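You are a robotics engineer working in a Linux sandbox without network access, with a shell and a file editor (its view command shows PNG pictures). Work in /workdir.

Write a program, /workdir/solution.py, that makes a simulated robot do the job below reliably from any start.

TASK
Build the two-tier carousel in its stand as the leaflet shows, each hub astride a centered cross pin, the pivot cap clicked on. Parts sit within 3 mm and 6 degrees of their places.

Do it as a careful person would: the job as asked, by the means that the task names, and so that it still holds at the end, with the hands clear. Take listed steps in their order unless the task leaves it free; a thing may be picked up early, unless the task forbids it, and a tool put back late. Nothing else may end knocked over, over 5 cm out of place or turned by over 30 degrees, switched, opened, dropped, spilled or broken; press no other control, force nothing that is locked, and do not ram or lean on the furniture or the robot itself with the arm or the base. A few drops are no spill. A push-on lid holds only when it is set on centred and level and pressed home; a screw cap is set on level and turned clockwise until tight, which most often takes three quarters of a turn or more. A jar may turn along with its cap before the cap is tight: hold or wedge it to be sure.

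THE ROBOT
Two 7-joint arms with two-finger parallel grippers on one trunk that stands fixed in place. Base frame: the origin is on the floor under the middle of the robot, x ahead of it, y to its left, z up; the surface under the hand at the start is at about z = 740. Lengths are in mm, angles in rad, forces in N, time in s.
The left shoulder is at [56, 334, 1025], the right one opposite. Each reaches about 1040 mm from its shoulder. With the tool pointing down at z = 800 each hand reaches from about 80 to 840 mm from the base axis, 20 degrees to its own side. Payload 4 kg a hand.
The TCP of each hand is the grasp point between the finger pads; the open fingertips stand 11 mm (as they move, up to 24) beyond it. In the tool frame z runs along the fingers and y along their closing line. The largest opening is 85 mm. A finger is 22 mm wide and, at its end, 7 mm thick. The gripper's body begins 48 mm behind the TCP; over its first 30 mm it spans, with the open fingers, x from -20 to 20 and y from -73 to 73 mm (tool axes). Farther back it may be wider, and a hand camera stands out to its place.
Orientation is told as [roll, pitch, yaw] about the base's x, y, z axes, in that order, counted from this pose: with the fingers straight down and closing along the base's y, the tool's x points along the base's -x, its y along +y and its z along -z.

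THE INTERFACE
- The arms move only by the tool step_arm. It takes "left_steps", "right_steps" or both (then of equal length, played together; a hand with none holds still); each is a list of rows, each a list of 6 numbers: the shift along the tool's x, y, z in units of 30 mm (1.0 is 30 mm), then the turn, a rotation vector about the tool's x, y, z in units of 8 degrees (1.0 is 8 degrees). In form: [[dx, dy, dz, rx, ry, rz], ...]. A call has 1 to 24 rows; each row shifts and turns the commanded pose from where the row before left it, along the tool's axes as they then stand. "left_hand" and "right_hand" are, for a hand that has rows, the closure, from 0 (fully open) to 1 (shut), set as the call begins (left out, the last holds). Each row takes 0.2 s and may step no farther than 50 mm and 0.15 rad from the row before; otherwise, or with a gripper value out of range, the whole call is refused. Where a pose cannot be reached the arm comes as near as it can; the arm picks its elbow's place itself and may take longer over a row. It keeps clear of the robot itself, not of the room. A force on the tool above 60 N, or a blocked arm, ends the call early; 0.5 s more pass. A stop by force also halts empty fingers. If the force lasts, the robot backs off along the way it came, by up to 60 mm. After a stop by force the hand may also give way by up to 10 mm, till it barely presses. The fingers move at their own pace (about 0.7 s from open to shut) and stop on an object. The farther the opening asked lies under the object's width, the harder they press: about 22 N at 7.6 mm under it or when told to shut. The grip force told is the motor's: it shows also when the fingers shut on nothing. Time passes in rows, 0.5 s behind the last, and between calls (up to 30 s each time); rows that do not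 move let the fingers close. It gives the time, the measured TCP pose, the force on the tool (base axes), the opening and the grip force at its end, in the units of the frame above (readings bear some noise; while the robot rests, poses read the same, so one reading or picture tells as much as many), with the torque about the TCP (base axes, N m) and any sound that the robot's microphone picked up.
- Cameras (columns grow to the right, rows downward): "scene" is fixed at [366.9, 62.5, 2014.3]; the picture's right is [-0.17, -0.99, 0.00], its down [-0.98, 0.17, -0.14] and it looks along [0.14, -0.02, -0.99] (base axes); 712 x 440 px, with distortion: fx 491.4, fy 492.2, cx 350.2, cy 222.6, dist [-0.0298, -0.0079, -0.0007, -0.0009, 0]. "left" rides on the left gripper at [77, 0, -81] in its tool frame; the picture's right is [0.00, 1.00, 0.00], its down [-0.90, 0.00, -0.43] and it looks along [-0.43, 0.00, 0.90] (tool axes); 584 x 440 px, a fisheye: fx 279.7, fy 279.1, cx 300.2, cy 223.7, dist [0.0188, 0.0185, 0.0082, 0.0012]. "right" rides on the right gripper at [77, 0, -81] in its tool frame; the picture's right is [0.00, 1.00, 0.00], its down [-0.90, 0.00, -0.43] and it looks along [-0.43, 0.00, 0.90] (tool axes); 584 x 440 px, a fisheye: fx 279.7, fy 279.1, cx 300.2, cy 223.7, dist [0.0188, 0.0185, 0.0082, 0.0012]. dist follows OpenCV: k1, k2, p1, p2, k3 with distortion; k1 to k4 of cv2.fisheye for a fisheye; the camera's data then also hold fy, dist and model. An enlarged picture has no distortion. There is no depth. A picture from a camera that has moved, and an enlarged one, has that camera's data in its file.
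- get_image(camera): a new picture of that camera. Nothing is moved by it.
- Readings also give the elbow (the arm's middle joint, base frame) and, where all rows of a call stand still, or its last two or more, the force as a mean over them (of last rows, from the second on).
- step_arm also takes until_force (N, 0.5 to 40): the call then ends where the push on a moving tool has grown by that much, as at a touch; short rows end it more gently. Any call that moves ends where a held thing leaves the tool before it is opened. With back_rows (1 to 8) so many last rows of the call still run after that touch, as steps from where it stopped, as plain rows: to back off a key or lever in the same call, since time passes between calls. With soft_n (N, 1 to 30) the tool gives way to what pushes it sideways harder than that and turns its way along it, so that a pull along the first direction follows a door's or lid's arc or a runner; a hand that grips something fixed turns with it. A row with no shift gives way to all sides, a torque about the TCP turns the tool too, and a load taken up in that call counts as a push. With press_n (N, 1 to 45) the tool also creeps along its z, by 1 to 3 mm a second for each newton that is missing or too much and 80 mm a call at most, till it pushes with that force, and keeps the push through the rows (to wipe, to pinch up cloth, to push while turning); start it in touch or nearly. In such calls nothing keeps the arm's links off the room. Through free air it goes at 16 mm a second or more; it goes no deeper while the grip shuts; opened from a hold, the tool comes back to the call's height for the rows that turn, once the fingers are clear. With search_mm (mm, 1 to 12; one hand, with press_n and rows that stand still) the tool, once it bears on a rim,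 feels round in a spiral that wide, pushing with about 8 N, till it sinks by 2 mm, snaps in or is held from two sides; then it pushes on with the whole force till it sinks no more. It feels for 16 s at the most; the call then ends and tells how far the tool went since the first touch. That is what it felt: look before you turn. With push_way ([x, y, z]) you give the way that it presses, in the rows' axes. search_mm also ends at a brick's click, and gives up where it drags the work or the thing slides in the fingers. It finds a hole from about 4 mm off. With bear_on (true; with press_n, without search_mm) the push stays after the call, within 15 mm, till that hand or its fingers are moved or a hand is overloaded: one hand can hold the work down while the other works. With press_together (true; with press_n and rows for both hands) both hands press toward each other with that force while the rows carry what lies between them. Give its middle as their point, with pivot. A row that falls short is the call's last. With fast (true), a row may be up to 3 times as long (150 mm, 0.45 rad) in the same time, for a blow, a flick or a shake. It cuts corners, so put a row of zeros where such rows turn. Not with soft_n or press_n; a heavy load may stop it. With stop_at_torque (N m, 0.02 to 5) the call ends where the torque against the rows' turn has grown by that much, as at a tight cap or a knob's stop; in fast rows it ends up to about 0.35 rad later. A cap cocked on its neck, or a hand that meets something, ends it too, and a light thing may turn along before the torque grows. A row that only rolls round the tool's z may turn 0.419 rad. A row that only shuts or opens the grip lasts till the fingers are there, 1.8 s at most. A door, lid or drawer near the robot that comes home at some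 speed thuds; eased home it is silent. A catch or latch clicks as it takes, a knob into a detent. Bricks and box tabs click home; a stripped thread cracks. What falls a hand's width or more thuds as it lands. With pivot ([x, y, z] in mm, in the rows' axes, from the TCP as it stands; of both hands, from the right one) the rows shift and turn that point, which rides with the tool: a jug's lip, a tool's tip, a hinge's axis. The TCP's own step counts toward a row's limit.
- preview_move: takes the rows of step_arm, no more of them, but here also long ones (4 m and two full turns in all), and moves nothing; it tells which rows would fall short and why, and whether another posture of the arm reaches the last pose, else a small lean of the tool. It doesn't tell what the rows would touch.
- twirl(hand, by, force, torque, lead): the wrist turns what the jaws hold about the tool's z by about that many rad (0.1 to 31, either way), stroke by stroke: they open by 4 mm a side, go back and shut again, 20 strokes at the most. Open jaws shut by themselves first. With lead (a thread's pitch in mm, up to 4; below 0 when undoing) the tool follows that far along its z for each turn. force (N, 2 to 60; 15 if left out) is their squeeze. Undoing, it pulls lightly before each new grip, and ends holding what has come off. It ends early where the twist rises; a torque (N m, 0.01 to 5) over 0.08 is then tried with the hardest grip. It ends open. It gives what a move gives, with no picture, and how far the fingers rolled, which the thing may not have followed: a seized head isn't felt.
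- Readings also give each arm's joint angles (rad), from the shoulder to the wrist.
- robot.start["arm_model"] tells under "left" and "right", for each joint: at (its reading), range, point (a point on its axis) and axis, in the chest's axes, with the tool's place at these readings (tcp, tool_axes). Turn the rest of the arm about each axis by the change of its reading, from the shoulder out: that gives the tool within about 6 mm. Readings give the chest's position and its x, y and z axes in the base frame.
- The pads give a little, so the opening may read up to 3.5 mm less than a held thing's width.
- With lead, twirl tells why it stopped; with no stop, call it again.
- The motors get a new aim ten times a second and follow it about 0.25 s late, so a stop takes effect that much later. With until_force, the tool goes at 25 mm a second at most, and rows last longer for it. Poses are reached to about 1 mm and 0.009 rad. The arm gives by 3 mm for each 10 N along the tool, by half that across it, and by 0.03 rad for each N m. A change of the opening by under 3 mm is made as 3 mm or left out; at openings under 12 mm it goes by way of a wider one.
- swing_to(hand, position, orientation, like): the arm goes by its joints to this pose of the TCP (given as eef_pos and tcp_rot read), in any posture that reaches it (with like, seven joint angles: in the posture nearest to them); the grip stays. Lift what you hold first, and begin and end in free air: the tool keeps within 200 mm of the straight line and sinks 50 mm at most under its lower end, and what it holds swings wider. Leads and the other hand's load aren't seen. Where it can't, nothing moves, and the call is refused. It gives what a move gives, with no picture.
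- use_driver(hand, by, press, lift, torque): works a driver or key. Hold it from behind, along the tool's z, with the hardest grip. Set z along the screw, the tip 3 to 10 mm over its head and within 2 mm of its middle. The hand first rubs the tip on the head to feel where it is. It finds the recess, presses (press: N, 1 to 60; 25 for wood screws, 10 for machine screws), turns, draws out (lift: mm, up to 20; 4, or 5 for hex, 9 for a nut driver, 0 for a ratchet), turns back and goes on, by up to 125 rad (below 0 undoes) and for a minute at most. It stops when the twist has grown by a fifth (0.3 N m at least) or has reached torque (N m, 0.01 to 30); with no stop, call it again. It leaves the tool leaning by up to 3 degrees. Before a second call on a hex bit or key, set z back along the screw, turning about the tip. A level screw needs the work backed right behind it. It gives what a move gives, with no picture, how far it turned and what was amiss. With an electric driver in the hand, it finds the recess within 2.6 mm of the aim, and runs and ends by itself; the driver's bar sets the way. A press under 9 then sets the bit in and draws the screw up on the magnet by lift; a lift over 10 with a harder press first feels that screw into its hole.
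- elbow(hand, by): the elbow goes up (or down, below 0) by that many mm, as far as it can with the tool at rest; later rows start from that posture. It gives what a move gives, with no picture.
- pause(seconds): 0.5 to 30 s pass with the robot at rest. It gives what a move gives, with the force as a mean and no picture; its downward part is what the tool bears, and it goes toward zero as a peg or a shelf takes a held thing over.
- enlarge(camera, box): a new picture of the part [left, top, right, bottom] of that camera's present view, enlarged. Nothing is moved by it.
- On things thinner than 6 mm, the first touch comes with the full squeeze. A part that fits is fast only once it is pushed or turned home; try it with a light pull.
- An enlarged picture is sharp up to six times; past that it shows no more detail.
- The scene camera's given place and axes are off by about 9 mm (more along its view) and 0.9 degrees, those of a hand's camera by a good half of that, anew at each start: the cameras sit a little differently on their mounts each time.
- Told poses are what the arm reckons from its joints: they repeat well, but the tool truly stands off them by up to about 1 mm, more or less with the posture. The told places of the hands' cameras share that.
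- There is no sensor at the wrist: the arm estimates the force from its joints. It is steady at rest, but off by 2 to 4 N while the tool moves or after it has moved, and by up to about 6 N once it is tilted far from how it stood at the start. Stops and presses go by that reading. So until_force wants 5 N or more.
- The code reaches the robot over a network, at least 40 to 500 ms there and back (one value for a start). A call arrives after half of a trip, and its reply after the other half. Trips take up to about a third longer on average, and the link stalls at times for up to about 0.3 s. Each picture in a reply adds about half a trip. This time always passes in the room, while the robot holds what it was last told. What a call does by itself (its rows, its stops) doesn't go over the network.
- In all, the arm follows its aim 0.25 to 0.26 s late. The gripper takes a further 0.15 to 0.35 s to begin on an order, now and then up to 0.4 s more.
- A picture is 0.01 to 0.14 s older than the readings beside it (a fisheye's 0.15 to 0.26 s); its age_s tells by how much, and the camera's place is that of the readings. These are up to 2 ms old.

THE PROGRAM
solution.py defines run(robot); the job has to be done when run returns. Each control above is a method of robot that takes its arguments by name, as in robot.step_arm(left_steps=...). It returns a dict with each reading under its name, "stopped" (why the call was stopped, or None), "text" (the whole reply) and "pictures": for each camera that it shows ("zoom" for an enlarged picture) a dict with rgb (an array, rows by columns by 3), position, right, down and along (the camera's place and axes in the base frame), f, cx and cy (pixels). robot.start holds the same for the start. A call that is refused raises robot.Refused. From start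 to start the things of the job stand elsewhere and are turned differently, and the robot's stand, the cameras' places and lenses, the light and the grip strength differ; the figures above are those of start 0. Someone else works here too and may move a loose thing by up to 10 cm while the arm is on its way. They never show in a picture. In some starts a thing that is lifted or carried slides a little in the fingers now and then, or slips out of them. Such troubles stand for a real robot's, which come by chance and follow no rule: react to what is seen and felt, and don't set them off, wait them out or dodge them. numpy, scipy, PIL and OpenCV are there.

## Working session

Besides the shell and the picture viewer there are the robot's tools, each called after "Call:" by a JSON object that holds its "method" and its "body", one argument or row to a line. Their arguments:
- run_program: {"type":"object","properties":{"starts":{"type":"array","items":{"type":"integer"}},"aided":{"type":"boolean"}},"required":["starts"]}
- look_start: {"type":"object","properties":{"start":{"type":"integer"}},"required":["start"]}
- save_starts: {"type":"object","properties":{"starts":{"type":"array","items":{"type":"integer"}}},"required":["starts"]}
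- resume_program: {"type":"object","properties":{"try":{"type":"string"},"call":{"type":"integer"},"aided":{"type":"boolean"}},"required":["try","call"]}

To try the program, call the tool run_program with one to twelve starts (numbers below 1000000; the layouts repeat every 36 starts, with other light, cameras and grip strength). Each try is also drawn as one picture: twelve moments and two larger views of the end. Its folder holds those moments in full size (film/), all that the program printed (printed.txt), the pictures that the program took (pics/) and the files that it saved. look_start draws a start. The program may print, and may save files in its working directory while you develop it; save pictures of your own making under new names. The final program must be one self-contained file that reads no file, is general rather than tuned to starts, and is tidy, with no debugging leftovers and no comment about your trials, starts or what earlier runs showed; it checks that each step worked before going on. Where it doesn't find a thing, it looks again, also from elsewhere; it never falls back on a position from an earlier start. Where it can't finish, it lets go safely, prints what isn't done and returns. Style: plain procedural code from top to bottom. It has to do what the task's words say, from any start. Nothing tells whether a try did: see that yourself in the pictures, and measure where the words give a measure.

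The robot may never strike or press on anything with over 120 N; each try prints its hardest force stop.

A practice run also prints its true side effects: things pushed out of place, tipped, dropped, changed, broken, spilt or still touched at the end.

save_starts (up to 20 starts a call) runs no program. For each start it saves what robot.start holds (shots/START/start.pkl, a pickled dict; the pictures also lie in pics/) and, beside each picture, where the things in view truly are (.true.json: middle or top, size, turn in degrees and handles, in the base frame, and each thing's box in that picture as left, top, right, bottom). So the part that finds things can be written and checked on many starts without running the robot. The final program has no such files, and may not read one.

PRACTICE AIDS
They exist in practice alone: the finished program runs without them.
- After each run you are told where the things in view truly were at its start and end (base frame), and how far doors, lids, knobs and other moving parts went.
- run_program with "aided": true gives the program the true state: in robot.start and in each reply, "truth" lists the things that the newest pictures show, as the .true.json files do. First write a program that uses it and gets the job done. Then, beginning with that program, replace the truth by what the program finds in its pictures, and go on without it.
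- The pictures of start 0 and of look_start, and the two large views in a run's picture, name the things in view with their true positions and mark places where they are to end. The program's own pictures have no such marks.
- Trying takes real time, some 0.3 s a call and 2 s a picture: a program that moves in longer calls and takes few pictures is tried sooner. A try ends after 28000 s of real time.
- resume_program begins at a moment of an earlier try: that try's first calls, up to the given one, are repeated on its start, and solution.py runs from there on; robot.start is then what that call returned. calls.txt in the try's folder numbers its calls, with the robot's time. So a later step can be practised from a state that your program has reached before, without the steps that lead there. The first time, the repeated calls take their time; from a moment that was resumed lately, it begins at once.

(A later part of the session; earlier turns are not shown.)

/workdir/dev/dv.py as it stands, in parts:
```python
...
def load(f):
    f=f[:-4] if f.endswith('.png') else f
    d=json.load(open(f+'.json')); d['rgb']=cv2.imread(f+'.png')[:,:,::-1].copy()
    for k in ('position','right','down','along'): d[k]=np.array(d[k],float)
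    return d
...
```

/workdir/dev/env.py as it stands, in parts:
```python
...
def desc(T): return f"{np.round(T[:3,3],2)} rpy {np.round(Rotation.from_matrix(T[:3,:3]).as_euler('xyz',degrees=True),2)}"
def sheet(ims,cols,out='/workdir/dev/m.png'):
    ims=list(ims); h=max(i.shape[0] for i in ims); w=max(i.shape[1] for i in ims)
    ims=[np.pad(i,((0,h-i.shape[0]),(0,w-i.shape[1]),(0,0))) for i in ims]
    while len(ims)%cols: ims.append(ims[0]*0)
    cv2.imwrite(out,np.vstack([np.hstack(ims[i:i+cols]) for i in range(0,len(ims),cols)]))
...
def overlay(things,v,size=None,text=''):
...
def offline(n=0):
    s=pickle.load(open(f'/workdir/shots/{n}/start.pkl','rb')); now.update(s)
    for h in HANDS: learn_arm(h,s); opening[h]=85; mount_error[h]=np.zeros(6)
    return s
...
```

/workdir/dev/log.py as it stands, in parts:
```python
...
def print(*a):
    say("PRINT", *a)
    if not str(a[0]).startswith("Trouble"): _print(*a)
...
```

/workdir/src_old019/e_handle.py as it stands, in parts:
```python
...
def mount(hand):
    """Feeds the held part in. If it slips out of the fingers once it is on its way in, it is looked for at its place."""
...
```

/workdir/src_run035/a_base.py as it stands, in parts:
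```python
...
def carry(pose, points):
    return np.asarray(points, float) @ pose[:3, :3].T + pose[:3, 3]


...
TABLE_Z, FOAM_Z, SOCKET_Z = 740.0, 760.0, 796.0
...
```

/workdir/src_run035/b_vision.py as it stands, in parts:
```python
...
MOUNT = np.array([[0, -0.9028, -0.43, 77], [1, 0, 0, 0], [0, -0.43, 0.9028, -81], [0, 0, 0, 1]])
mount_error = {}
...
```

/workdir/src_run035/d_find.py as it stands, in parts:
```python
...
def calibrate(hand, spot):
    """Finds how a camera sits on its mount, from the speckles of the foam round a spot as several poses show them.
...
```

Call:
{"method": "run_program", "body": {
  "starts": [20,21,22,23,24,25,26,27,28,29,30,31]
}}

```text
start 20: the program ran to its end; ended at 1968 s after 1115 calls; force stops 0; side effects: none; picture: runs/035_start20/film.png
truly, at the start (base frame, mm): carousel stand middle [531.0, -97.0, 768.0], turned 12.0 degrees; carousel pole middle [818.0, -295.0, 781.0], turned 6.0 degrees; cross pin middle [727.0, -483.0, 775.0], turned -84.0 degrees; tray hub middle [722.0, -187.0, 778.0], turned -84.0 degrees; carousel tray middle [501.0, 228.0, 753.0], turned 97.0 degrees; tray partition middle [765.0, 436.0, 771.0], turned 0.0 degrees; tray partition middle [765.0, 400.0, 771.0], turned 0.0 degrees; tray partition middle [765.0, 364.0, 771.0], turned 0.0 degrees; tray partition middle [765.0, 328.0, 771.0], turned 0.0 degrees; retaining collar middle [737.0, -333.0, 769.0], turned -84.0 degrees; cross pin middle [767.0, -479.0, 775.0], turned -84.0 degrees; tray hub middle [729.0, -260.0, 778.0], turned -84.0 degrees; carousel tray middle [506.0, -374.0, 753.0], turned 93.0 degrees; tray partition middle [765.0, 292.0, 771.0], turned 0.0 degrees; tray partition middle [765.0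, 256.0, 771.0], turned 0.0 degrees; tray partition middle [765.0, 220.0, 771.0], turned 0.0 degrees
truly, at the end (base frame, mm): carousel stand middle [531.0, -97.0, 768.0], turned 12.0 degrees; carousel pole middle [531.0, -97.0, 913.0], turned 12.0 degrees; cross pin middle [531.0, -97.0, 835.0], turned 13.0 degrees; tray hub middle [532.0, -97.0, 849.0], turned -78.0 degrees; carousel tray middle [532.0, -97.0, 860.0], turned 12.0 degrees; tray partition middle [515.0, -20.0, 877.0], turned -78.0 degrees; tray partition middle [513.0, -18.0, 1016.0], turned -77.0 degrees; tray partition middle [455.0, -114.0, 876.0], turned 12.0 degrees; tray partition middle [610.0, -80.0, 876.0], turned 12.0 degrees; retaining collar middle [531.0, -97.0, 910.0], turned -56.0 degrees; cross pin middle [531.0, -97.0, 975.0], turned 13.0 degrees; tray hub middle [531.0, -96.0, 989.0], turned -77.0 degrees; carousel tray middle [531.0, -96.0, 1000.0], turned 103.0 degrees; tray partition middle [452.0, -114.0, 1016.0], turned 13.0 degrees; tray partition middle [609.0, -77.0, 1016.0], turned 13.0 degrees; tray partition middle [549.0, -173.0, 1017.0], turned -77.0 degrees
The carousel is built.

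start 21: the program ran to its end; ended at 1720 s after 1091 calls; force stops 0; side effects: none; picture: runs/035_start21/film.png
truly, at the start (base frame, mm): carousel stand middle [511.0, -146.0, 768.0], turned 164.0 degrees; carousel pole middle [837.0, -388.0, 781.0], turned -1.0 degrees; cross pin middle [723.0, -562.0, 775.0], turned -91.0 degrees; tray hub middle [756.0, -268.0, 778.0], turned -91.0 degrees; carousel tray middle [468.0, 205.0, 753.0], turned -100.0 degrees; tray partition middle [742.0, 285.0, 771.0], turned -2.0 degrees; tray partition middle [741.0, 249.0, 771.0], turned -2.0 degrees; tray partition middle [740.0, 213.0, 771.0], turned -2.0 degrees; tray partition middle [738.0, 177.0, 771.0], turned -2.0 degrees; retaining collar middle [752.0, -415.0, 769.0], turned -91.0 degrees; cross pin middle [763.0, -563.0, 775.0], turned -91.0 degrees; tray hub middle [754.0, -341.0, 778.0], turned -91.0 degrees; carousel tray middle [472.0, -577.0, 753.0], turned -143.0 degrees; tray partition middle [737.0, 141.0, 771.0], turned -2.0 degrees; tray partition middle [735.0, 105.0, 771.0], turned -2.0 degrees; tray partition middle [734.0, 69.0, 771.0], turned -2.0 degrees
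truly, at the end (base frame, mm): carousel stand middle [512.0, -145.0, 768.0], turned 164.0 degrees; carousel pole middle [512.0, -145.0, 913.0], turned 164.0 degrees; cross pin middle [512.0, -145.0, 835.0], turned -17.0 degrees; tray hub middle [512.0, -145.0, 849.0], turned -17.0 degrees; carousel tray middle [512.0, -145.0, 860.0], turned -107.0 degrees; tray partition middle [436.0, -123.0, 1016.0], turned -17.0 degrees; tray partition middle [488.0, -221.0, 876.0], turned 73.0 degrees; tray partition middle [535.0, -70.0, 877.0], turned -107.0 degrees; retaining collar middle [512.0, -145.0, 910.0], turned -53.0 degrees; cross pin middle [512.0, -145.0, 975.0], turned -16.0 degrees; tray hub middle [512.0, -145.0, 989.0], turned -107.0 degrees; carousel tray middle [512.0, -146.0, 1000.0], turned -17.0 degrees; tray partition middle [490.0, -221.0, 1015.0], turned 73.0 degrees; tray partition middle [535.0, -71.0, 1017.0], turned -107.0 degrees; tray partition middle [589.0, -169.0, 1016.0], turned -17.0 degrees; tray partition middle [588.0, -168.0, 876.0], turned 163.0 degrees
The carousel is built.

start 22: the program ran to its end; ended at 536 s after 391 calls; force stops 0; side effects: none; picture: runs/035_start22/film.png
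truly, at the start (base frame, mm): carousel stand middle [485.0, -76.0, 768.0], turned 105.0 degrees; carousel pole middle [808.0, -347.0, 781.0], turned 8.0 degrees; cross pin middle [723.0, -538.0, 775.0], turned -82.0 degrees; tray hub middle [707.0, -243.0, 778.0], turned -82.0 degrees; carousel tray middle [486.0, 276.0, 753.0], turned 102.0 degrees; tray partition middle [752.0, 383.0, 771.0], turned 3.0 degrees; tray partition middle [754.0, 347.0, 771.0], turned 3.0 degrees; tray partition middle [756.0, 311.0, 771.0], turned 3.0 degrees; tray partition middle [757.0, 276.0, 771.0], turned 3.0 degrees; retaining collar middle [727.0, -388.0, 769.0], turned -82.0 degrees; cross pin middle [763.0, -533.0, 775.0], turned -82.0 degrees; tray hub middle [717.0, -315.0, 778.0], turned -82.0 degrees; carousel tray middle [459.0, -458.0, 753.0], turned 76.0 degrees; tray partition middle [759.0, 240.0, 771.0], turned 3.0 degrees; tray partition middle [761.0, 204.0, 771.0], turned 3.0 degrees; tray partition middle [763.0, 168.0, 771.0], turned 3.0 degrees
truly, at the end (base frame, mm): carousel stand middle [484.0, -75.0, 768.0], turned 105.0 degrees; carousel pole middle [484.0, -76.0, 913.0], turned 15.0 degrees; cross pin middle [723.0, -538.0, 775.0], turned -82.0 degrees; tray hub middle [707.0, -243.0, 778.0], turned -82.0 degrees; carousel tray middle [486.0, 276.0, 753.0], turned 102.0 degrees; tray partition middle [752.0, 383.0, 771.0], turned 3.0 degrees; tray partition middle [754.0, 347.0, 771.0], turned 3.0 degrees; tray partition middle [756.0, 311.0, 771.0], turned 3.0 degrees; tray partition middle [757.0, 276.0, 771.0], turned 3.0 degrees; retaining collar middle [727.0, -388.0, 769.0], turned -82.0 degrees; cross pin middle [763.0, -533.0, 775.0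], turned -82.0 degrees; tray hub middle [717.0, -315.0, 778.0], turned -82.0 degrees; carousel tray middle [459.0, -458.0, 753.0], turned 76.0 degrees; tray partition middle [759.0, 240.0, 771.0], turned 3.0 degrees; tray partition middle [761.0, 204.0, 771.0], turned 3.0 degrees; tray partition middle [763.0, 168.0, 771.0], turned 3.0 degrees
Stopped: the pole could not be fitted. Not done: pole, pin 1, hub 1, tray 1, partition 1, partition 2, partition 3, partition 4, collar 1, pin 2, hub 2, tray 2, partition 5, partition 6, partition 7, partition 8, collar 2, cap, the cap's click.

start 23: the program ran to its end; ended at 1602 s after 1204 calls; force stops 0; side effects: none; picture: runs/035_start23/film.png
truly, at the start (base frame, mm): carousel stand middle [461.0, -79.0, 768.0], turned 109.0 degrees; carousel pole middle [779.0, -411.0, 781.0], turned -2.0 degrees; cross pin middle [662.0, -585.0, 775.0], turned -92.0 degrees; tray hub middle [698.0, -291.0, 778.0], turned -92.0 degrees; carousel tray middle [480.0, 320.0, 753.0], turned -178.0 degrees; tray partition middle [715.0, 336.0, 771.0], turned 0.0 degrees; tray partition middle [715.0, 300.0, 771.0], turned 0.0 degrees; tray partition middle [715.0, 264.0, 771.0], turned 0.0 degrees; tray partition middle [715.0, 228.0, 771.0], turned 0.0 degrees; retaining collar middle [693.0, -438.0, 769.0], turned -92.0 degrees; cross pin middle [702.0, -586.0, 775.0], turned -92.0 degrees; tray hub middle [695.0, -364.0, 778.0], turned -92.0 degrees; carousel tray middle [445.0, -431.0, 753.0], turned 107.0 degrees; tray partition middle [715.0, 192.0, 771.0], turned 0.0 degrees; tray partition middle [715.0, 156.0, 771.0], turned 0.0 degrees; tray partition middle [715.0, 120.0, 771.0], turned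 0.0 degrees
truly, at the end (base frame, mm): carousel stand middle [462.0, -79.0, 768.0], turned 109.0 degrees; carousel pole middle [462.0, -79.0, 913.0], turned 19.0 degrees; cross pin middle [462.0, -79.0, 835.0], turned 20.0 degrees; tray hub middle [462.0, -80.0, 849.0], turned 110.0 degrees; carousel tray middle [462.0, -80.0, 860.0], turned 110.0 degrees; tray partition middle [435.0, -5.0, 877.0], turned -70.0 degrees; tray partition middle [489.0, -154.0, 876.0], turned -70.0 degrees; tray partition middle [387.0, -107.0, 876.0], turned -160.0 degrees; tray partition middle [537.0, -52.0, 876.0], turned 20.0 degrees; retaining collar middle [462.0, -79.0, 910.0], turned -61.0 degrees; cross pin middle [461.0, -79.0, 975.0], turned 19.0 degrees; tray hub middle [462.0, -79.0, 989.0], turned 109.0 degrees; carousel tray middle [461.0, -79.0, 1000.0], turned 109.0 degrees; tray partition middle [386.0, -106.0, 1016.0], turned 19.0 degrees; tray partition middle [537.0, -53.0, 1016.0], turned 19.0 degrees; tray partition middle [488.0, -154.0, 1016.0], turned -71.0 degrees
Trouble: the tray 1 is not where it was.
The carousel is built.

start 24: the program ran to its end; ended at 1466 s after 1093 calls; force stops 0; side effects: none; picture: runs/035_start24/film.png
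truly, at the start (base frame, mm): carousel stand middle [334.0, -81.0, 768.0], turned -134.0 degrees; carousel pole middle [685.0, -269.0, 781.0], turned 0.0 degrees; cross pin middle [577.0, -447.0, 775.0], turned -90.0 degrees; tray hub middle [599.0, -152.0, 778.0], turned -90.0 degrees; carousel tray middle [333.0, 350.0, 753.0], turned 42.0 degrees; tray partition middle [615.0, 386.0, 771.0], turned 0.0 degrees; tray partition middle [615.0, 350.0, 771.0], turned 0.0 degrees; tray partition middle [615.0, 314.0, 771.0], turned 0.0 degrees; tray partition middle [615.0, 278.0, 771.0], turned 0.0 degrees; retaining collar middle [601.0, -299.0, 769.0], turned -90.0 degrees; cross pin middle [617.0, -447.0, 775.0], turned -90.0 degrees; tray hub middle [600.0, -225.0, 778.0], turned -90.0 degrees; carousel tray middle [366.0, -391.0, 753.0], turned -87.0 degrees; tray partition middle [615.0, 242.0, 771.0], turned 0.0 degrees; tray partition middle [615.0, 206.0, 771.0], turned 0.0 degrees; tray partition middle [615.0, 170.0, 771.0], turned 0.0 degrees
truly, at the end (base frame, mm): carousel stand middle [334.0, -81.0, 768.0], turned -134.0 degrees; carousel pole middle [334.0, -81.0, 913.0], turned -44.0 degrees; cross pin middle [334.0, -80.0, 835.0], turned -44.0 degrees; tray hub middle [334.0, -81.0, 849.0], turned 135.0 degrees; carousel tray middle [334.0, -82.0, 860.0], turned 45.0 degrees; tray partition middle [277.0, -26.0, 876.0], turned 135.0 degrees; tray partition middle [391.0, -138.0, 876.0], turned -45.0 degrees; tray partition middle [279.0, -138.0, 875.0], turned -135.0 degrees; tray partition middle [390.0, -26.0, 878.0], turned 46.0 degrees; retaining collar middle [334.0, -81.0, 910.0], turned -40.0 degrees; cross pin middle [333.0, -80.0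, 975.0], turned -44.0 degrees; tray hub middle [334.0, -81.0, 989.0], turned -44.0 degrees; carousel tray middle [334.0, -82.0, 1000.0], turned -44.0 degrees; tray partition middle [277.0, -27.0, 1016.0], turned -44.0 degrees; tray partition middle [391.0, -137.0, 1016.0], turned -44.0 degrees; tray partition middle [279.0, -139.0, 1015.0], turned -134.0 degrees
The carousel is built.

start 25: the program ran to its end; ended at 1701 s after 1067 calls; force stops 0; side effects: none; picture: runs/035_start25/film.png
truly, at the start (base frame, mm): carousel stand middle [420.0, -23.0, 768.0], turned -2.0 degrees; carousel pole middle [774.0, -190.0, 781.0], turned 1.0 degrees; cross pin middle [667.0, -370.0, 775.0], turned -89.0 degrees; tray hub middle [687.0, -74.0, 778.0], turned -89.0 degrees; carousel tray middle [431.0, 343.0, 753.0], turned 27.0 degrees; tray partition middle [715.0, 486.0, 771.0], turned 0.0 degrees; tray partition middle [715.0, 450.0, 771.0], turned 0.0 degrees; tray partition middle [715.0, 414.0, 771.0], turned 0.0 degrees; tray partition middle [715.0, 378.0, 771.0], turned 0.0 degrees; retaining collar middle [689.0, -221.0, 769.0], turned -89.0 degrees; cross pin middle [707.0, -369.0, 775.0], turned -89.0 degrees; tray hub middle [688.0, -147.0, 778.0], turned -89.0 degrees; carousel tray middle [438.0, -320.0, 753.0], turned 74.0 degrees; tray partition middle [715.0, 342.0, 771.0], turned 0.0 degrees; tray partition middle [715.0, 306.0, 771.0], turned 0.0 degrees; tray partition middle [715.0, 270.0, 771.0], turned 0.0 degrees
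truly, at the end (base frame, mm): carousel stand middle [420.0, -23.0, 768.0], turned -2.0 degrees; carousel pole middle [420.0, -23.0, 913.0], turned 178.0 degrees; cross pin middle [420.0, -23.0, 835.0], turned 179.0 degrees; tray hub middle [421.0, -22.0, 849.0], turned -91.0 degrees; carousel tray middle [421.0, -22.0, 860.0], turned 89.0 degrees; tray partition middle [342.0, -20.0, 876.0], turned -1.0 degrees; tray partition middle [500.0, -24.0, 876.0], turned -1.0 degrees; tray partition middle [419.0, -101.0, 877.0], turned -91.0 degrees; tray partition middle [423.0, 57.0, 875.0], turned -91.0 degrees; retaining collar middle [420.0, -22.0, 910.0], turned -73.0 degrees; cross pin middle [420.0, -23.0, 975.0], turned -1.0 degrees; tray hub middle [420.0, -22.0, 989.0], turned -92.0 degrees; carousel tray middle [421.0, -22.0, 1000.0], turned -2.0 degrees; tray partition middle [423.0, 58.0, 1015.0], turned -92.0 degrees; tray partition middle [418.0, -101.0, 1017.0], turned -92.0 degrees; tray partition middle [341.0, -19.0, 1016.0], turned -1.0 degrees
The carousel is built.

start 26: the program ran to its end; ended at 1537 s after 1094 calls; force stops 0; side effects: none; picture: runs/035_start26/film.png
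truly, at the start (base frame, mm): carousel stand middle [432.0, 24.0, 768.0], turned 19.0 degrees; carousel pole middle [715.0, -228.0, 781.0], turned 7.0 degrees; cross pin middle [628.0, -418.0, 775.0], turned -83.0 degrees; tray hub middle [616.0, -122.0, 778.0], turned -83.0 degrees; carousel tray middle [370.0, 351.0, 753.0], turned 155.0 degrees; tray partition middle [665.0, 486.0, 771.0], turned 0.0 degrees; tray partition middle [665.0, 450.0, 771.0], turned 0.0 degrees; tray partition middle [665.0, 414.0, 771.0], turned 0.0 degrees; tray partition middle [665.0, 378.0, 771.0], turned 0.0 degrees; retaining collar middle [634.0, -268.0, 769.0], turned -83.0 degrees; cross pin middle [668.0, -413.0, 775.0], turned -83.0 degrees; tray hub middle [625.0, -195.0, 778.0], turned -83.0 degrees; carousel tray middle [381.0, -264.0, 753.0], turned 7.0 degrees; tray partition middle [665.0, 342.0, 771.0], turned 0.0 degrees; tray partition middle [665.0, 306.0, 771.0], turned 0.0 degrees; tray partition middle [665.0, 270.0, 771.0], turned 0.0 degrees
truly, at the end (base frame, mm): carousel stand middle [432.0, 24.0, 768.0], turned 19.0 degrees; carousel pole middle [433.0, 24.0, 913.0], turned 19.0 degrees; cross pin middle [432.0, 24.0, 835.0], turned 19.0 degrees; tray hub middle [433.0, 24.0, 849.0], turned -71.0 degrees; carousel tray middle [433.0, 24.0, 860.0], turned 19.0 degrees; tray partition middle [459.0, -51.0, 875.0], turned -71.0 degrees; tray partition middle [407.0, 98.0, 878.0], turned 109.0 degrees; tray partition middle [508.0, 49.0, 876.0], turned 19.0 degrees; tray partition middle [359.0, -2.0, 876.0], turned -161.0 degrees; retaining collar middle [432.0, 24.0, 910.0], turned -42.0 degrees; cross pin middle [433.0, 24.0, 975.0], turned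 19.0 degrees; tray hub middle [432.0, 24.0, 989.0], turned -70.0 degrees; carousel tray middle [432.0, 23.0, 1000.0], turned -70.0 degrees; tray partition middle [406.0, 97.0, 1017.0], turned -70.0 degrees; tray partition middle [459.0, -52.0, 1015.0], turned -70.0 degrees; tray partition middle [358.0, -4.0, 1016.0], turned 20.0 degrees
Trouble: the partition 3 slipped out of the fingers.
The carousel is built.

start 27: the program ran to its end; ended at 1761 s after 1162 calls; force stops 0; side effects: none; picture: runs/035_start27/film.png
truly, at the start (base frame, mm): carousel stand middle [494.0, -44.0, 768.0], turned 147.0 degrees; carousel pole middle [760.0, -388.0, 781.0], turned 2.0 degrees; cross pin middle [657.0, -570.0, 775.0], turned -88.0 degrees; tray hub middle [670.0, -275.0, 778.0], turned -88.0 degrees; carousel tray middle [427.0, 323.0, 753.0], turned 23.0 degrees; tray partition middle [715.0, 336.0, 771.0], turned 0.0 degrees; tray partition middle [715.0, 300.0, 771.0], turned 0.0 degrees; tray partition middle [715.0, 264.0, 771.0], turned 0.0 degrees; tray partition middle [715.0, 228.0, 771.0], turned 0.0 degrees; retaining collar middle [676.0, -422.0, 769.0], turned -88.0 degrees; cross pin middle [697.0, -569.0, 775.0], turned -88.0 degrees; tray hub middle [673.0, -348.0, 778.0], turned -88.0 degrees; carousel tray middle [453.0, -394.0, 753.0], turned -175.0 degrees; tray partition middle [715.0, 192.0, 771.0], turned 0.0 degrees; tray partition middle [715.0, 156.0, 771.0], turned 0.0 degrees; tray partition middle [715.0, 120.0, 771.0], turned 0.0 degrees
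truly, at the end (base frame, mm): carousel stand middle [495.0, -44.0, 768.0], turned 147.0 degrees; carousel pole middle [495.0, -44.0, 913.0], turned 147.0 degrees; cross pin middle [495.0, -44.0, 835.0], turned -33.0 degrees; tray hub middle [495.0, -44.0, 849.0], turned -33.0 degrees; carousel tray middle [494.0, -44.0, 860.0], turned 57.0 degrees; tray partition middle [427.0, 1.0, 876.0], turned -33.0 degrees; tray partition middle [560.0, -87.0, 876.0], turned -33.0 degrees; tray partition middle [451.0, -109.0, 876.0], turned -123.0 degrees; tray partition middle [538.0, 22.0, 876.0], turned -123.0 degrees; retaining collar middle [495.0, -45.0, 910.0], turned -45.0 degrees; cross pin middle [494.0, -44.0, 975.0], turned -33.0 degrees; tray hub middle [495.0, -44.0, 989.0], turned -33.0 degrees; carousel tray middle [495.0, -45.0, 1000.0], turned 147.0 degrees; tray partition middle [538.0, 23.0, 1017.0], turned 57.0 degrees; tray partition middle [452.0, -111.0, 1016.0], turned -123.0 degrees; tray partition middle [428.0, -2.0, 1016.0], turned -33.0 degrees
Trouble: the pin 1 slipped out of the fingers.
The carousel is built.

start 28: the program ran to its end; ended at 1627 s after 1232 calls; force stops 0; side effects: none; picture: runs/035_start28/film.png
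truly, at the start (base frame, mm): carousel stand middle [479.0, -70.0, 768.0], turned 177.0 degrees; carousel pole middle [840.0, -286.0, 781.0], turned 0.0 degrees; cross pin middle [730.0, -464.0, 775.0], turned -90.0 degrees; tray hub middle [755.0, -169.0, 778.0], turned -90.0 degrees; carousel tray middle [475.0, 272.0, 753.0], turned 94.0 degrees; tray partition middle [740.0, 385.0, 771.0], turned -4.0 degrees; tray partition middle [738.0, 349.0, 771.0], turned -4.0 degrees; tray partition middle [735.0, 313.0, 771.0], turned -4.0 degrees; tray partition middle [733.0, 277.0, 771.0], turned -4.0 degrees; retaining collar middle [755.0, -316.0, 769.0], turned -90.0 degrees; cross pin middle [770.0, -464.0, 775.0], turned -90.0 degrees; tray hub middle [755.0, -242.0, 778.0], turned -90.0 degrees; carousel tray middle [490.0, -408.0, 753.0], turned -26.0 degrees; tray partition middle [731.0, 241.0, 771.0], turned -4.0 degrees; tray partition middle [728.0, 205.0, 771.0], turned -4.0 degrees; tray partition middle [726.0, 170.0, 771.0], turned -4.0 degrees
truly, at the end (base frame, mm): carousel stand middle [480.0, -70.0, 768.0], turned 177.0 degrees; carousel pole middle [480.0, -70.0, 913.0], turned 177.0 degrees; cross pin middle [480.0, -70.0, 835.0], turned -3.0 degrees; tray hub middle [480.0, -69.0, 849.0], turned -93.0 degrees; carousel tray middle [480.0, -69.0, 860.0], turned 87.0 degrees; tray partition middle [401.0, -64.0, 876.0], turned -3.0 degrees; tray partition middle [560.0, -73.0, 876.0], turned -3.0 degrees; tray partition middle [476.0, -149.0, 877.0], turned -93.0 degrees; tray partition middle [485.0, 10.0, 876.0], turned -93.0 degrees; retaining collar middle [480.0, -69.0, 910.0], turned -60.0 degrees; cross pin middle [481.0, -70.0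, 975.0], turned 177.0 degrees; tray hub middle [480.0, -69.0, 989.0], turned -3.0 degrees; carousel tray middle [480.0, -69.0, 1000.0], turned -3.0 degrees; tray partition middle [399.0, -64.0, 1016.0], turned -3.0 degrees; tray partition middle [559.0, -74.0, 1016.0], turned -3.0 degrees; tray partition middle [476.0, -148.0, 1017.0], turned -93.0 degrees
Trouble: the partition 1 slipped out of the fingers.
Trouble: the pin 2 slipped out of the fingers.
The carousel is built.

start 29: the program ran to its end; ended at 1608 s after 1097 calls; force stops 0; side effects: none; picture: runs/035_start29/film.png
truly, at the start (base frame, mm): carousel stand middle [468.0, -47.0, 768.0], turned 21.0 degrees; carousel pole middle [815.0, -287.0, 781.0], turned -9.0 degrees; cross pin middle [679.0, -446.0, 775.0], turned -99.0 degrees; tray hub middle [749.0, -158.0, 778.0], turned -99.0 degrees; carousel tray middle [508.0, 277.0, 753.0], turned -10.0 degrees; tray partition middle [765.0, 436.0, 771.0], turned 0.0 degrees; tray partition middle [765.0, 400.0, 771.0], turned 0.0 degrees; tray partition middle [765.0, 364.0, 771.0], turned 0.0 degrees; tray partition middle [765.0, 328.0, 771.0], turned 0.0 degrees; retaining collar middle [726.0, -303.0, 769.0], turned -99.0 degrees; cross pin middle [719.0, -452.0, 775.0], turned -99.0 degrees; tray hub middle [738.0, -230.0, 778.0], turned -99.0 degrees; carousel tray middle [471.0, -325.0, 753.0], turned 88.0 degrees; tray partition middle [765.0, 292.0, 771.0], turned 0.0 degrees; tray partition middle [765.0, 256.0, 771.0], turned 0.0 degrees; tray partition middle [765.0, 220.0, 771.0], turned 0.0 degrees
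truly, at the end (base frame, mm): carousel stand middle [468.0, -47.0, 768.0], turned 21.0 degrees; carousel pole middle [468.0, -47.0, 913.0], turned 21.0 degrees; cross pin middle [468.0, -47.0, 835.0], turned 21.0 degrees; tray hub middle [468.0, -47.0, 849.0], turned -69.0 degrees; carousel tray middle [468.0, -46.0, 860.0], turned -69.0 degrees; tray partition middle [544.0, -17.0, 876.0], turned -159.0 degrees; tray partition middle [394.0, -74.0, 876.0], turned 21.0 degrees; tray partition middle [440.0, 28.0, 875.0], turned -69.0 degrees; tray partition middle [496.0, -119.0, 878.0], turned -69.0 degrees; retaining collar middle [468.0, -47.0, 910.0], turned -81.0 degrees; cross pin middle [467.0, -48.0, 975.0], turned 21.0 degrees; tray hub middle [467.0, -47.0, 989.0], turned -69.0 degrees; carousel tray middle [467.0, -47.0, 1000.0], turned 111.0 degrees; tray partition middle [391.0, -75.0, 1016.0], turned 21.0 degrees; tray partition middle [541.0, -18.0, 1016.0], turned 21.0 degrees; tray partition middle [495.0, -120.0, 1017.0], turned -69.0 degrees
The carousel is built.

start 30: the program ran to its end; ended at 1856 s after 1108 calls; force stops 0; side effects: none; picture: runs/035_start30/film.png
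truly, at the start (base frame, mm): carousel stand middle [479.0, -120.0, 768.0], turned 32.0 degrees; carousel pole middle [771.0, -304.0, 781.0], turned -1.0 degrees; cross pin middle [658.0, -479.0, 775.0], turned -91.0 degrees; tray hub middle [689.0, -185.0, 778.0], turned -91.0 degrees; carousel tray middle [424.0, 302.0, 753.0], turned 147.0 degrees; tray partition middle [716.0, 333.0, 771.0], turned 2.0 degrees; tray partition middle [717.0, 297.0, 771.0], turned 2.0 degrees; tray partition middle [718.0, 261.0, 771.0], turned 2.0 degrees; tray partition middle [719.0, 225.0, 771.0], turned 2.0 degrees; retaining collar middle [686.0, -332.0, 769.0], turned -91.0 degrees; cross pin middle [698.0, -480.0, 775.0], turned -91.0 degrees; tray hub middle [687.0, -258.0, 778.0], turned -91.0 degrees; carousel tray middle [450.0, -467.0, 753.0], turned 103.0 degrees; tray partition middle [720.0, 189.0, 771.0], turned 2.0 degrees; tray partition middle [721.0, 153.0, 771.0], turned 2.0 degrees; tray partition middle [722.0, 117.0, 771.0], turned 2.0 degrees
truly, at the end (base frame, mm): carousel stand middle [479.0, -121.0, 768.0], turned 32.0 degrees; carousel pole middle [479.0, -121.0, 913.0], turned 122.0 degrees; cross pin middle [479.0, -121.0, 835.0], turned -57.0 degrees; tray hub middle [480.0, -120.0, 849.0], turned 124.0 degrees; carousel tray middle [480.0, -120.0, 860.0], turned -56.0 degrees; tray partition middle [413.0, -164.0, 877.0], turned -146.0 degrees; tray partition middle [546.0, -76.0, 876.0], turned 34.0 degrees; tray partition middle [524.0, -186.0, 1016.0], turned -57.0 degrees; tray partition middle [437.0, -54.0, 876.0], turned -56.0 degrees; retaining collar middle [480.0, -121.0, 910.0], turned -62.0 degrees; cross pin middle [481.0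, -123.0, 975.0], turned -57.0 degrees; tray hub middle [480.0, -121.0, 989.0], turned 123.0 degrees; carousel tray middle [480.0, -121.0, 1000.0], turned -57.0 degrees; tray partition middle [547.0, -77.0, 1015.0], turned 33.0 degrees; tray partition middle [415.0, -164.0, 1018.0], turned 33.0 degrees; tray partition middle [437.0, -54.0, 1016.0], turned -57.0 degrees
Trouble: the tray 2 is not where it was.
The carousel is built.

start 31: the program ran to its end; ended at 1177 s after 766 calls; force stops 0; side effects: none; picture: runs/035_start31/film.png
truly, at the start (base frame, mm): carousel stand middle [420.0, -78.0, 768.0], turned 95.0 degrees; carousel pole middle [730.0, -378.0, 781.0], turned -2.0 degrees; cross pin middle [613.0, -551.0, 775.0], turned -92.0 degrees; tray hub middle [649.0, -258.0, 778.0], turned -92.0 degrees; carousel tray middle [405.0, 238.0, 753.0], turned -169.0 degrees; tray partition middle [667.0, 334.0, 771.0], turned 1.0 degrees; tray partition middle [668.0, 298.0, 771.0], turned 1.0 degrees; tray partition middle [668.0, 262.0, 771.0], turned 1.0 degrees; tray partition middle [669.0, 226.0, 771.0], turned 1.0 degrees; retaining collar middle [643.0, -404.0, 769.0], turned -92.0 degrees; cross pin middle [653.0, -553.0, 775.0], turned -92.0 degrees; tray hub middle [646.0, -330.0, 778.0], turned -92.0 degrees; carousel tray middle [382.0, -410.0, 753.0], turned 21.0 degrees; tray partition middle [669.0, 190.0, 771.0], turned 1.0 degrees; tray partition middle [670.0, 154.0, 771.0], turned 1.0 degrees; tray partition middle [671.0, 118.0, 771.0], turned 1.0 degrees
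truly, at the end (base frame, mm): carousel stand middle [420.0, -78.0, 768.0], turned 95.0 degrees; carousel pole middle [421.0, -78.0, 913.0], turned 5.0 degrees; cross pin middle [421.0, -78.0, 835.0], turned 5.0 degrees; tray hub middle [421.0, -78.0, 849.0], turned 95.0 degrees; carousel tray middle [421.0, -78.0, 860.0], turned -85.0 degrees; tray partition middle [428.0, -157.0, 874.0], turned -85.0 degrees; tray partition middle [445.0, 0.0, 889.0], turned 96.0 degrees; tray partition middle [668.0, 262.0, 771.0], turned 1.0 degrees; tray partition middle [669.0, 226.0, 771.0], turned 1.0 degrees; retaining collar middle [644.0, -404.0, 769.0], turned -92.0 degrees; cross pin middle [653.0, -553.0, 775.0], turned -92.0 degrees; tray hub middle [646.0, -330.0, 778.0], turned -92.0 degrees; carousel tray middle [382.0, -410.0, 753.0], turned 21.0 degrees; tray partition middle [669.0, 190.0, 771.0], turned 1.0 degrees; tray partition middle [670.0, 154.0, 771.0], turned 1.0 degrees; tray partition middle [671.0, 118.0, 771.0], turned 1.0 degrees
Trouble: the pin 1 slipped out of the fingers.
Trouble: the hub 1 slipped out of the fingers.
Trouble: the partition 2 slipped out of the fingers.
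Trouble: the partition 2 is not seen in its place.
Stopped: a partition is not to be found. Not done: partition 2, partition 3, partition 4, collar 1, pin 2, hub 2, tray 2, partition 5, partition 6, partition 7, partition 8, collar 2, cap, the cap's click.
```

```bash
cd /workdir; cat runs/035_start22/printed.txt | cut -c1-200; ls runs/035_start22/pics | wc -l; ls runs/035_start22/pics | tail; cat runs/035_start22/pics/$(ls runs/035_start22/pics | grep json | tail -1); tail -45 runs/035_start22/calls.txt | tr '\n' ';'
```

```text
Stopped: the pole could not be fitted. Not done: pole, pin 1, hub 1, tray 1, partition 1, partition 2, partition 3, partition 4, collar 1, pin 2, hub 2, tray 2, partition 5, partition 6, partition 7, 
184
400_zoom.json
400_zoom.png
412_zoom.json
412_zoom.png
417_zoom.json
417_zoom.png
420_zoom.json
420_zoom.png
430_zoom.json
430_zoom.png
{"position": [413.7, 29.3, 875.0], "right": [0.8299, 0.5579, 0.0063], "down": [0.0625, -0.104, 0.9927], "along": [0.5545, -0.8234, -0.121], "f": 418.0, "cx": 289.9, "cy": 473.5, "age_s": 0.203}347 476.1 s step_arm;348 477.7 s step_arm;349 478.8 s pause;350 479.0 s enlarge;351 480.5 s step_arm;352 483.4 s step_arm;353 484.5 s step_arm;354 485.6 s pause;355 485.8 s enlarge;356 487.1 s step_arm;357 488.3 s pause;358 488.5 s enlarge;359 489.6 s step_arm;360 492.5 s step_arm;361 493.5 s step_arm;362 494.7 s pause;363 495.6 s step_arm;364 496.7 s pause;365 498.2 s step_arm;366 499.6 s step_arm;367 501.2 s step_arm;368 502.3 s pause;369 502.5 s enlarge;370 504.0 s step_arm;371 506.9 s step_arm;372 507.9 s step_arm;373 509.1 s pause;374 509.3 s enlarge;375 510.6 s step_arm;376 511.8 s pause;377 512.0 s enlarge;378 513.1 s step_arm;379 516.1 s step_arm;380 517.3 s step_arm;381 518.5 s pause;382 520.0 s step_arm;383 521.0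 s step_arm;384 522.5 s step_arm;385 523.6 s pause;386 523.8 s enlarge;387 525.4 s step_arm;388 527.9 s swing_to;389 529.5 s swing_to;390 531.8 s swing_to;391 536.2 s swing_to;
```

View /workdir/runs/035_start22/film.png

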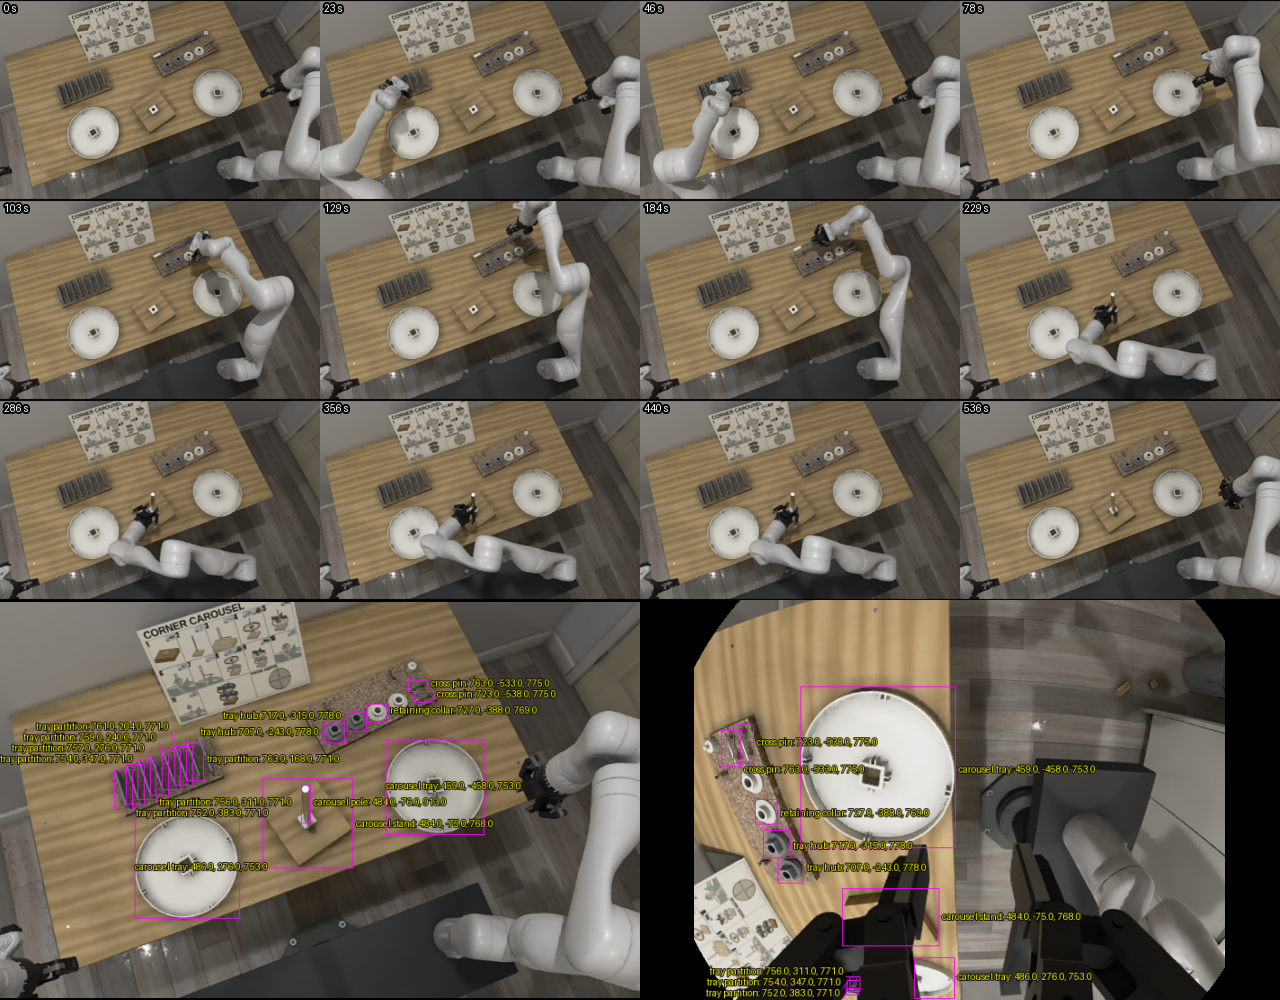

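View /workdir/runs/035_start31/film.png

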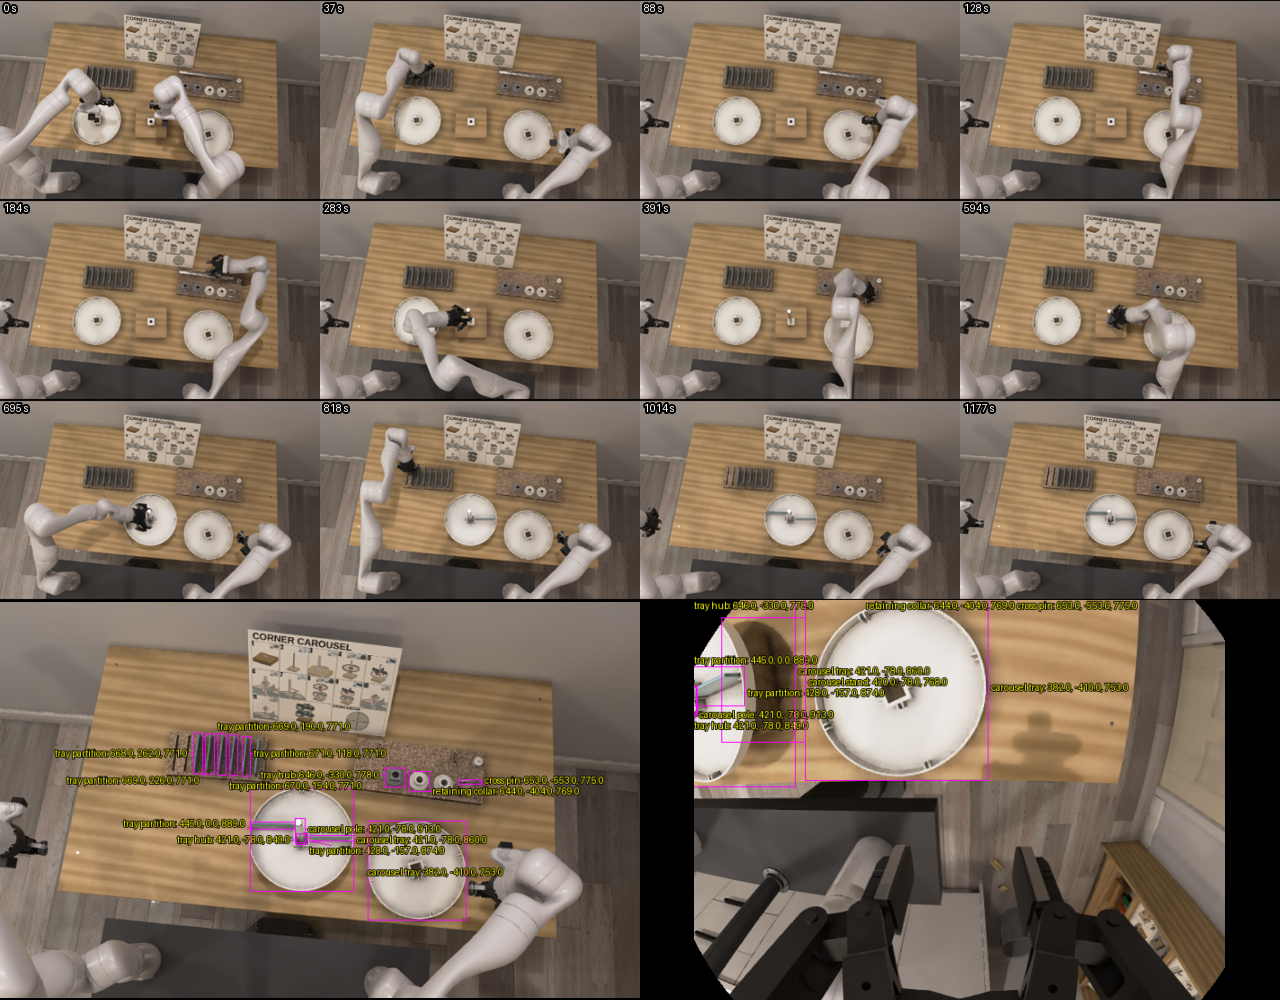

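```bash
cd /workdir; cat > dev/pics.py <<'E'
"""views from the pictures of a run without logs"""
exec(open('/workdir/dev/env.py').read())
def numbers(run): return sorted(int(f.split('/')[-1].split('_')[0]) for f in glob.glob(f'/workdir/runs/{run}/pics/*_zoom.json'))
def zoom(run,n,hand,width=39.,floor=0.):
    j=json.load(open(f'/workdir/runs/{run}/pics/{n:03d}_zoom.json')); im=cv2.imread(f'/workdir/runs/{run}/pics/{n:03d}_zoom.png')[...,::-1]
    T=np.eye(4); T[:3,:3]=Rotation.from_matrix(np.transpose([j['right'],j['down'],j['along']])@MOUNT[:3,:3].T).as_matrix(); T[:3,3]=j['position']-T[:3,:3]@MOUNT[:3,3]
    return dict(hand=hand,tool=T,width=width,f=j['f'],centre=np.array([j['cx'],j['cy']]),image=np.log(im.astype(np.float32)+12),floor=floor,load=[],id=n)
def recalibrate(run):
    global begin,move,look
    offline(0); N=numbers(run); keep=begin,move,look
    try:
        mount_error.update(pickle.load(open(f'/workdir/runs/{run}/mount.pkl','rb'))); return
    except FileNotFoundError: pass
    for hand,first in (('left',3),('right',17)):
        V=[zoom(run,n,hand,85.) for n in N[first:first+9]]; it=iter(V)
        spot=carry(V[1]['tool'],(0,0,95)); spot[2]=FOAM_Z
        begin=lambda *a,**k:0; move=lambda *a,**k:None; look=lambda *a,**k:next(it)
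        print(hand,calibrate(hand,spot),mount_error[hand]*[1,1,1,57.3,57.3,57.3])
    begin,move,look=keep
    pickle.dump(dict(mount_error),open(f'/workdir/runs/{run}/mount.pkl','wb'))
E
cat > dev/t5.py <<'E'
exec(open('/workdir/dev/pics.py').read())
run='035_start22'; recalibrate(run); N=numbers(run)
V=[zoom(run,n,'right') for n in N[28:]]
for v in V[:24]: print(v['id'],desc(v['tool']),round(v['f']))
sheet([overlay([],v,300,str(v['id'])) for v in V[:24]],6)
E
python3 dev/t5.py
```

```text
left True [ 4.97  5.02 12.81 -0.59 -0.29  0.47]
right True [-1.75 -3.24 10.96 -0.39  0.26  0.4 ]
109 [ 724.71 -404.1  1034.46] rpy [179.74 -11.51  -0.07] 865
110 [ 724.71 -404.1  1034.47] rpy [179.74 -11.51  -0.07] 1547
112 [ 724.71 -404.09 1034.46] rpy [179.74 -11.51  -0.07] 1370
113 [ 724.71 -404.2  1034.47] rpy [179.74 -11.51  -0.07] 1604
114 [ 724.71 -404.1  1034.46] rpy [179.74 -11.51  -0.07] 1642
115 [ 724.71 -404.2  1034.46] rpy [179.74 -11.51  -0.07] 1401
116 [ 724.71 -404.1  1034.46] rpy [179.74 -11.51  -0.07] 1435
117 [ 724.71 -404.1  1034.46] rpy [179.74 -11.51  -0.07] 1246
125 [ 825.26 -318.3   864.23] rpy [153.47 -29.82 111.57] 508
128 [ 770.92 -325.55  840.52] rpy [153.5  -29.81 111.54] 527
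133 [ 799.21 -321.46  827.36] rpy [153.05 -29.47 112.26] 434
136 [ 797.92 -321.31  797.63] rpy [152.73 -29.85 112.47] 348
147 [499.44 -44.14 949.1 ] rpy [179.53  57.54 127.47] 396
150 [452.14 -80.54 949.71] rpy [179.49  57.55 127.44] 398
156 [474.35 -61.58 923.66] rpy [-179.99   57.52  127.63] 416
161 [474.1  -61.61 890.95] rpy [179.67  57.46 127.53] 416
166 [470.46 -10.05 919.28] rpy [179.73  57.43 128.14] 484
170 [423.94 -47.47 918.87] rpy [179.76  57.42 128.15] 480
178 [474.02 -62.02 894.06] rpy [179.79  57.52 128.11] 420
184 [470.6  -10.08 921.87] rpy [-179.98   57.47  128.65] 480
187 [424.36 -47.5  921.92] rpy [-179.97   57.5   128.64] 480
199 [474.25 -62.1  895.55] rpy [-179.92   57.46  128.6 ] 418
205 [471.03 -11.01 922.53] rpy [-179.5    56.98  129.02] 480
208 [424.33 -47.9  922.55] rpy [-179.49   56.99  129.03] 478
```

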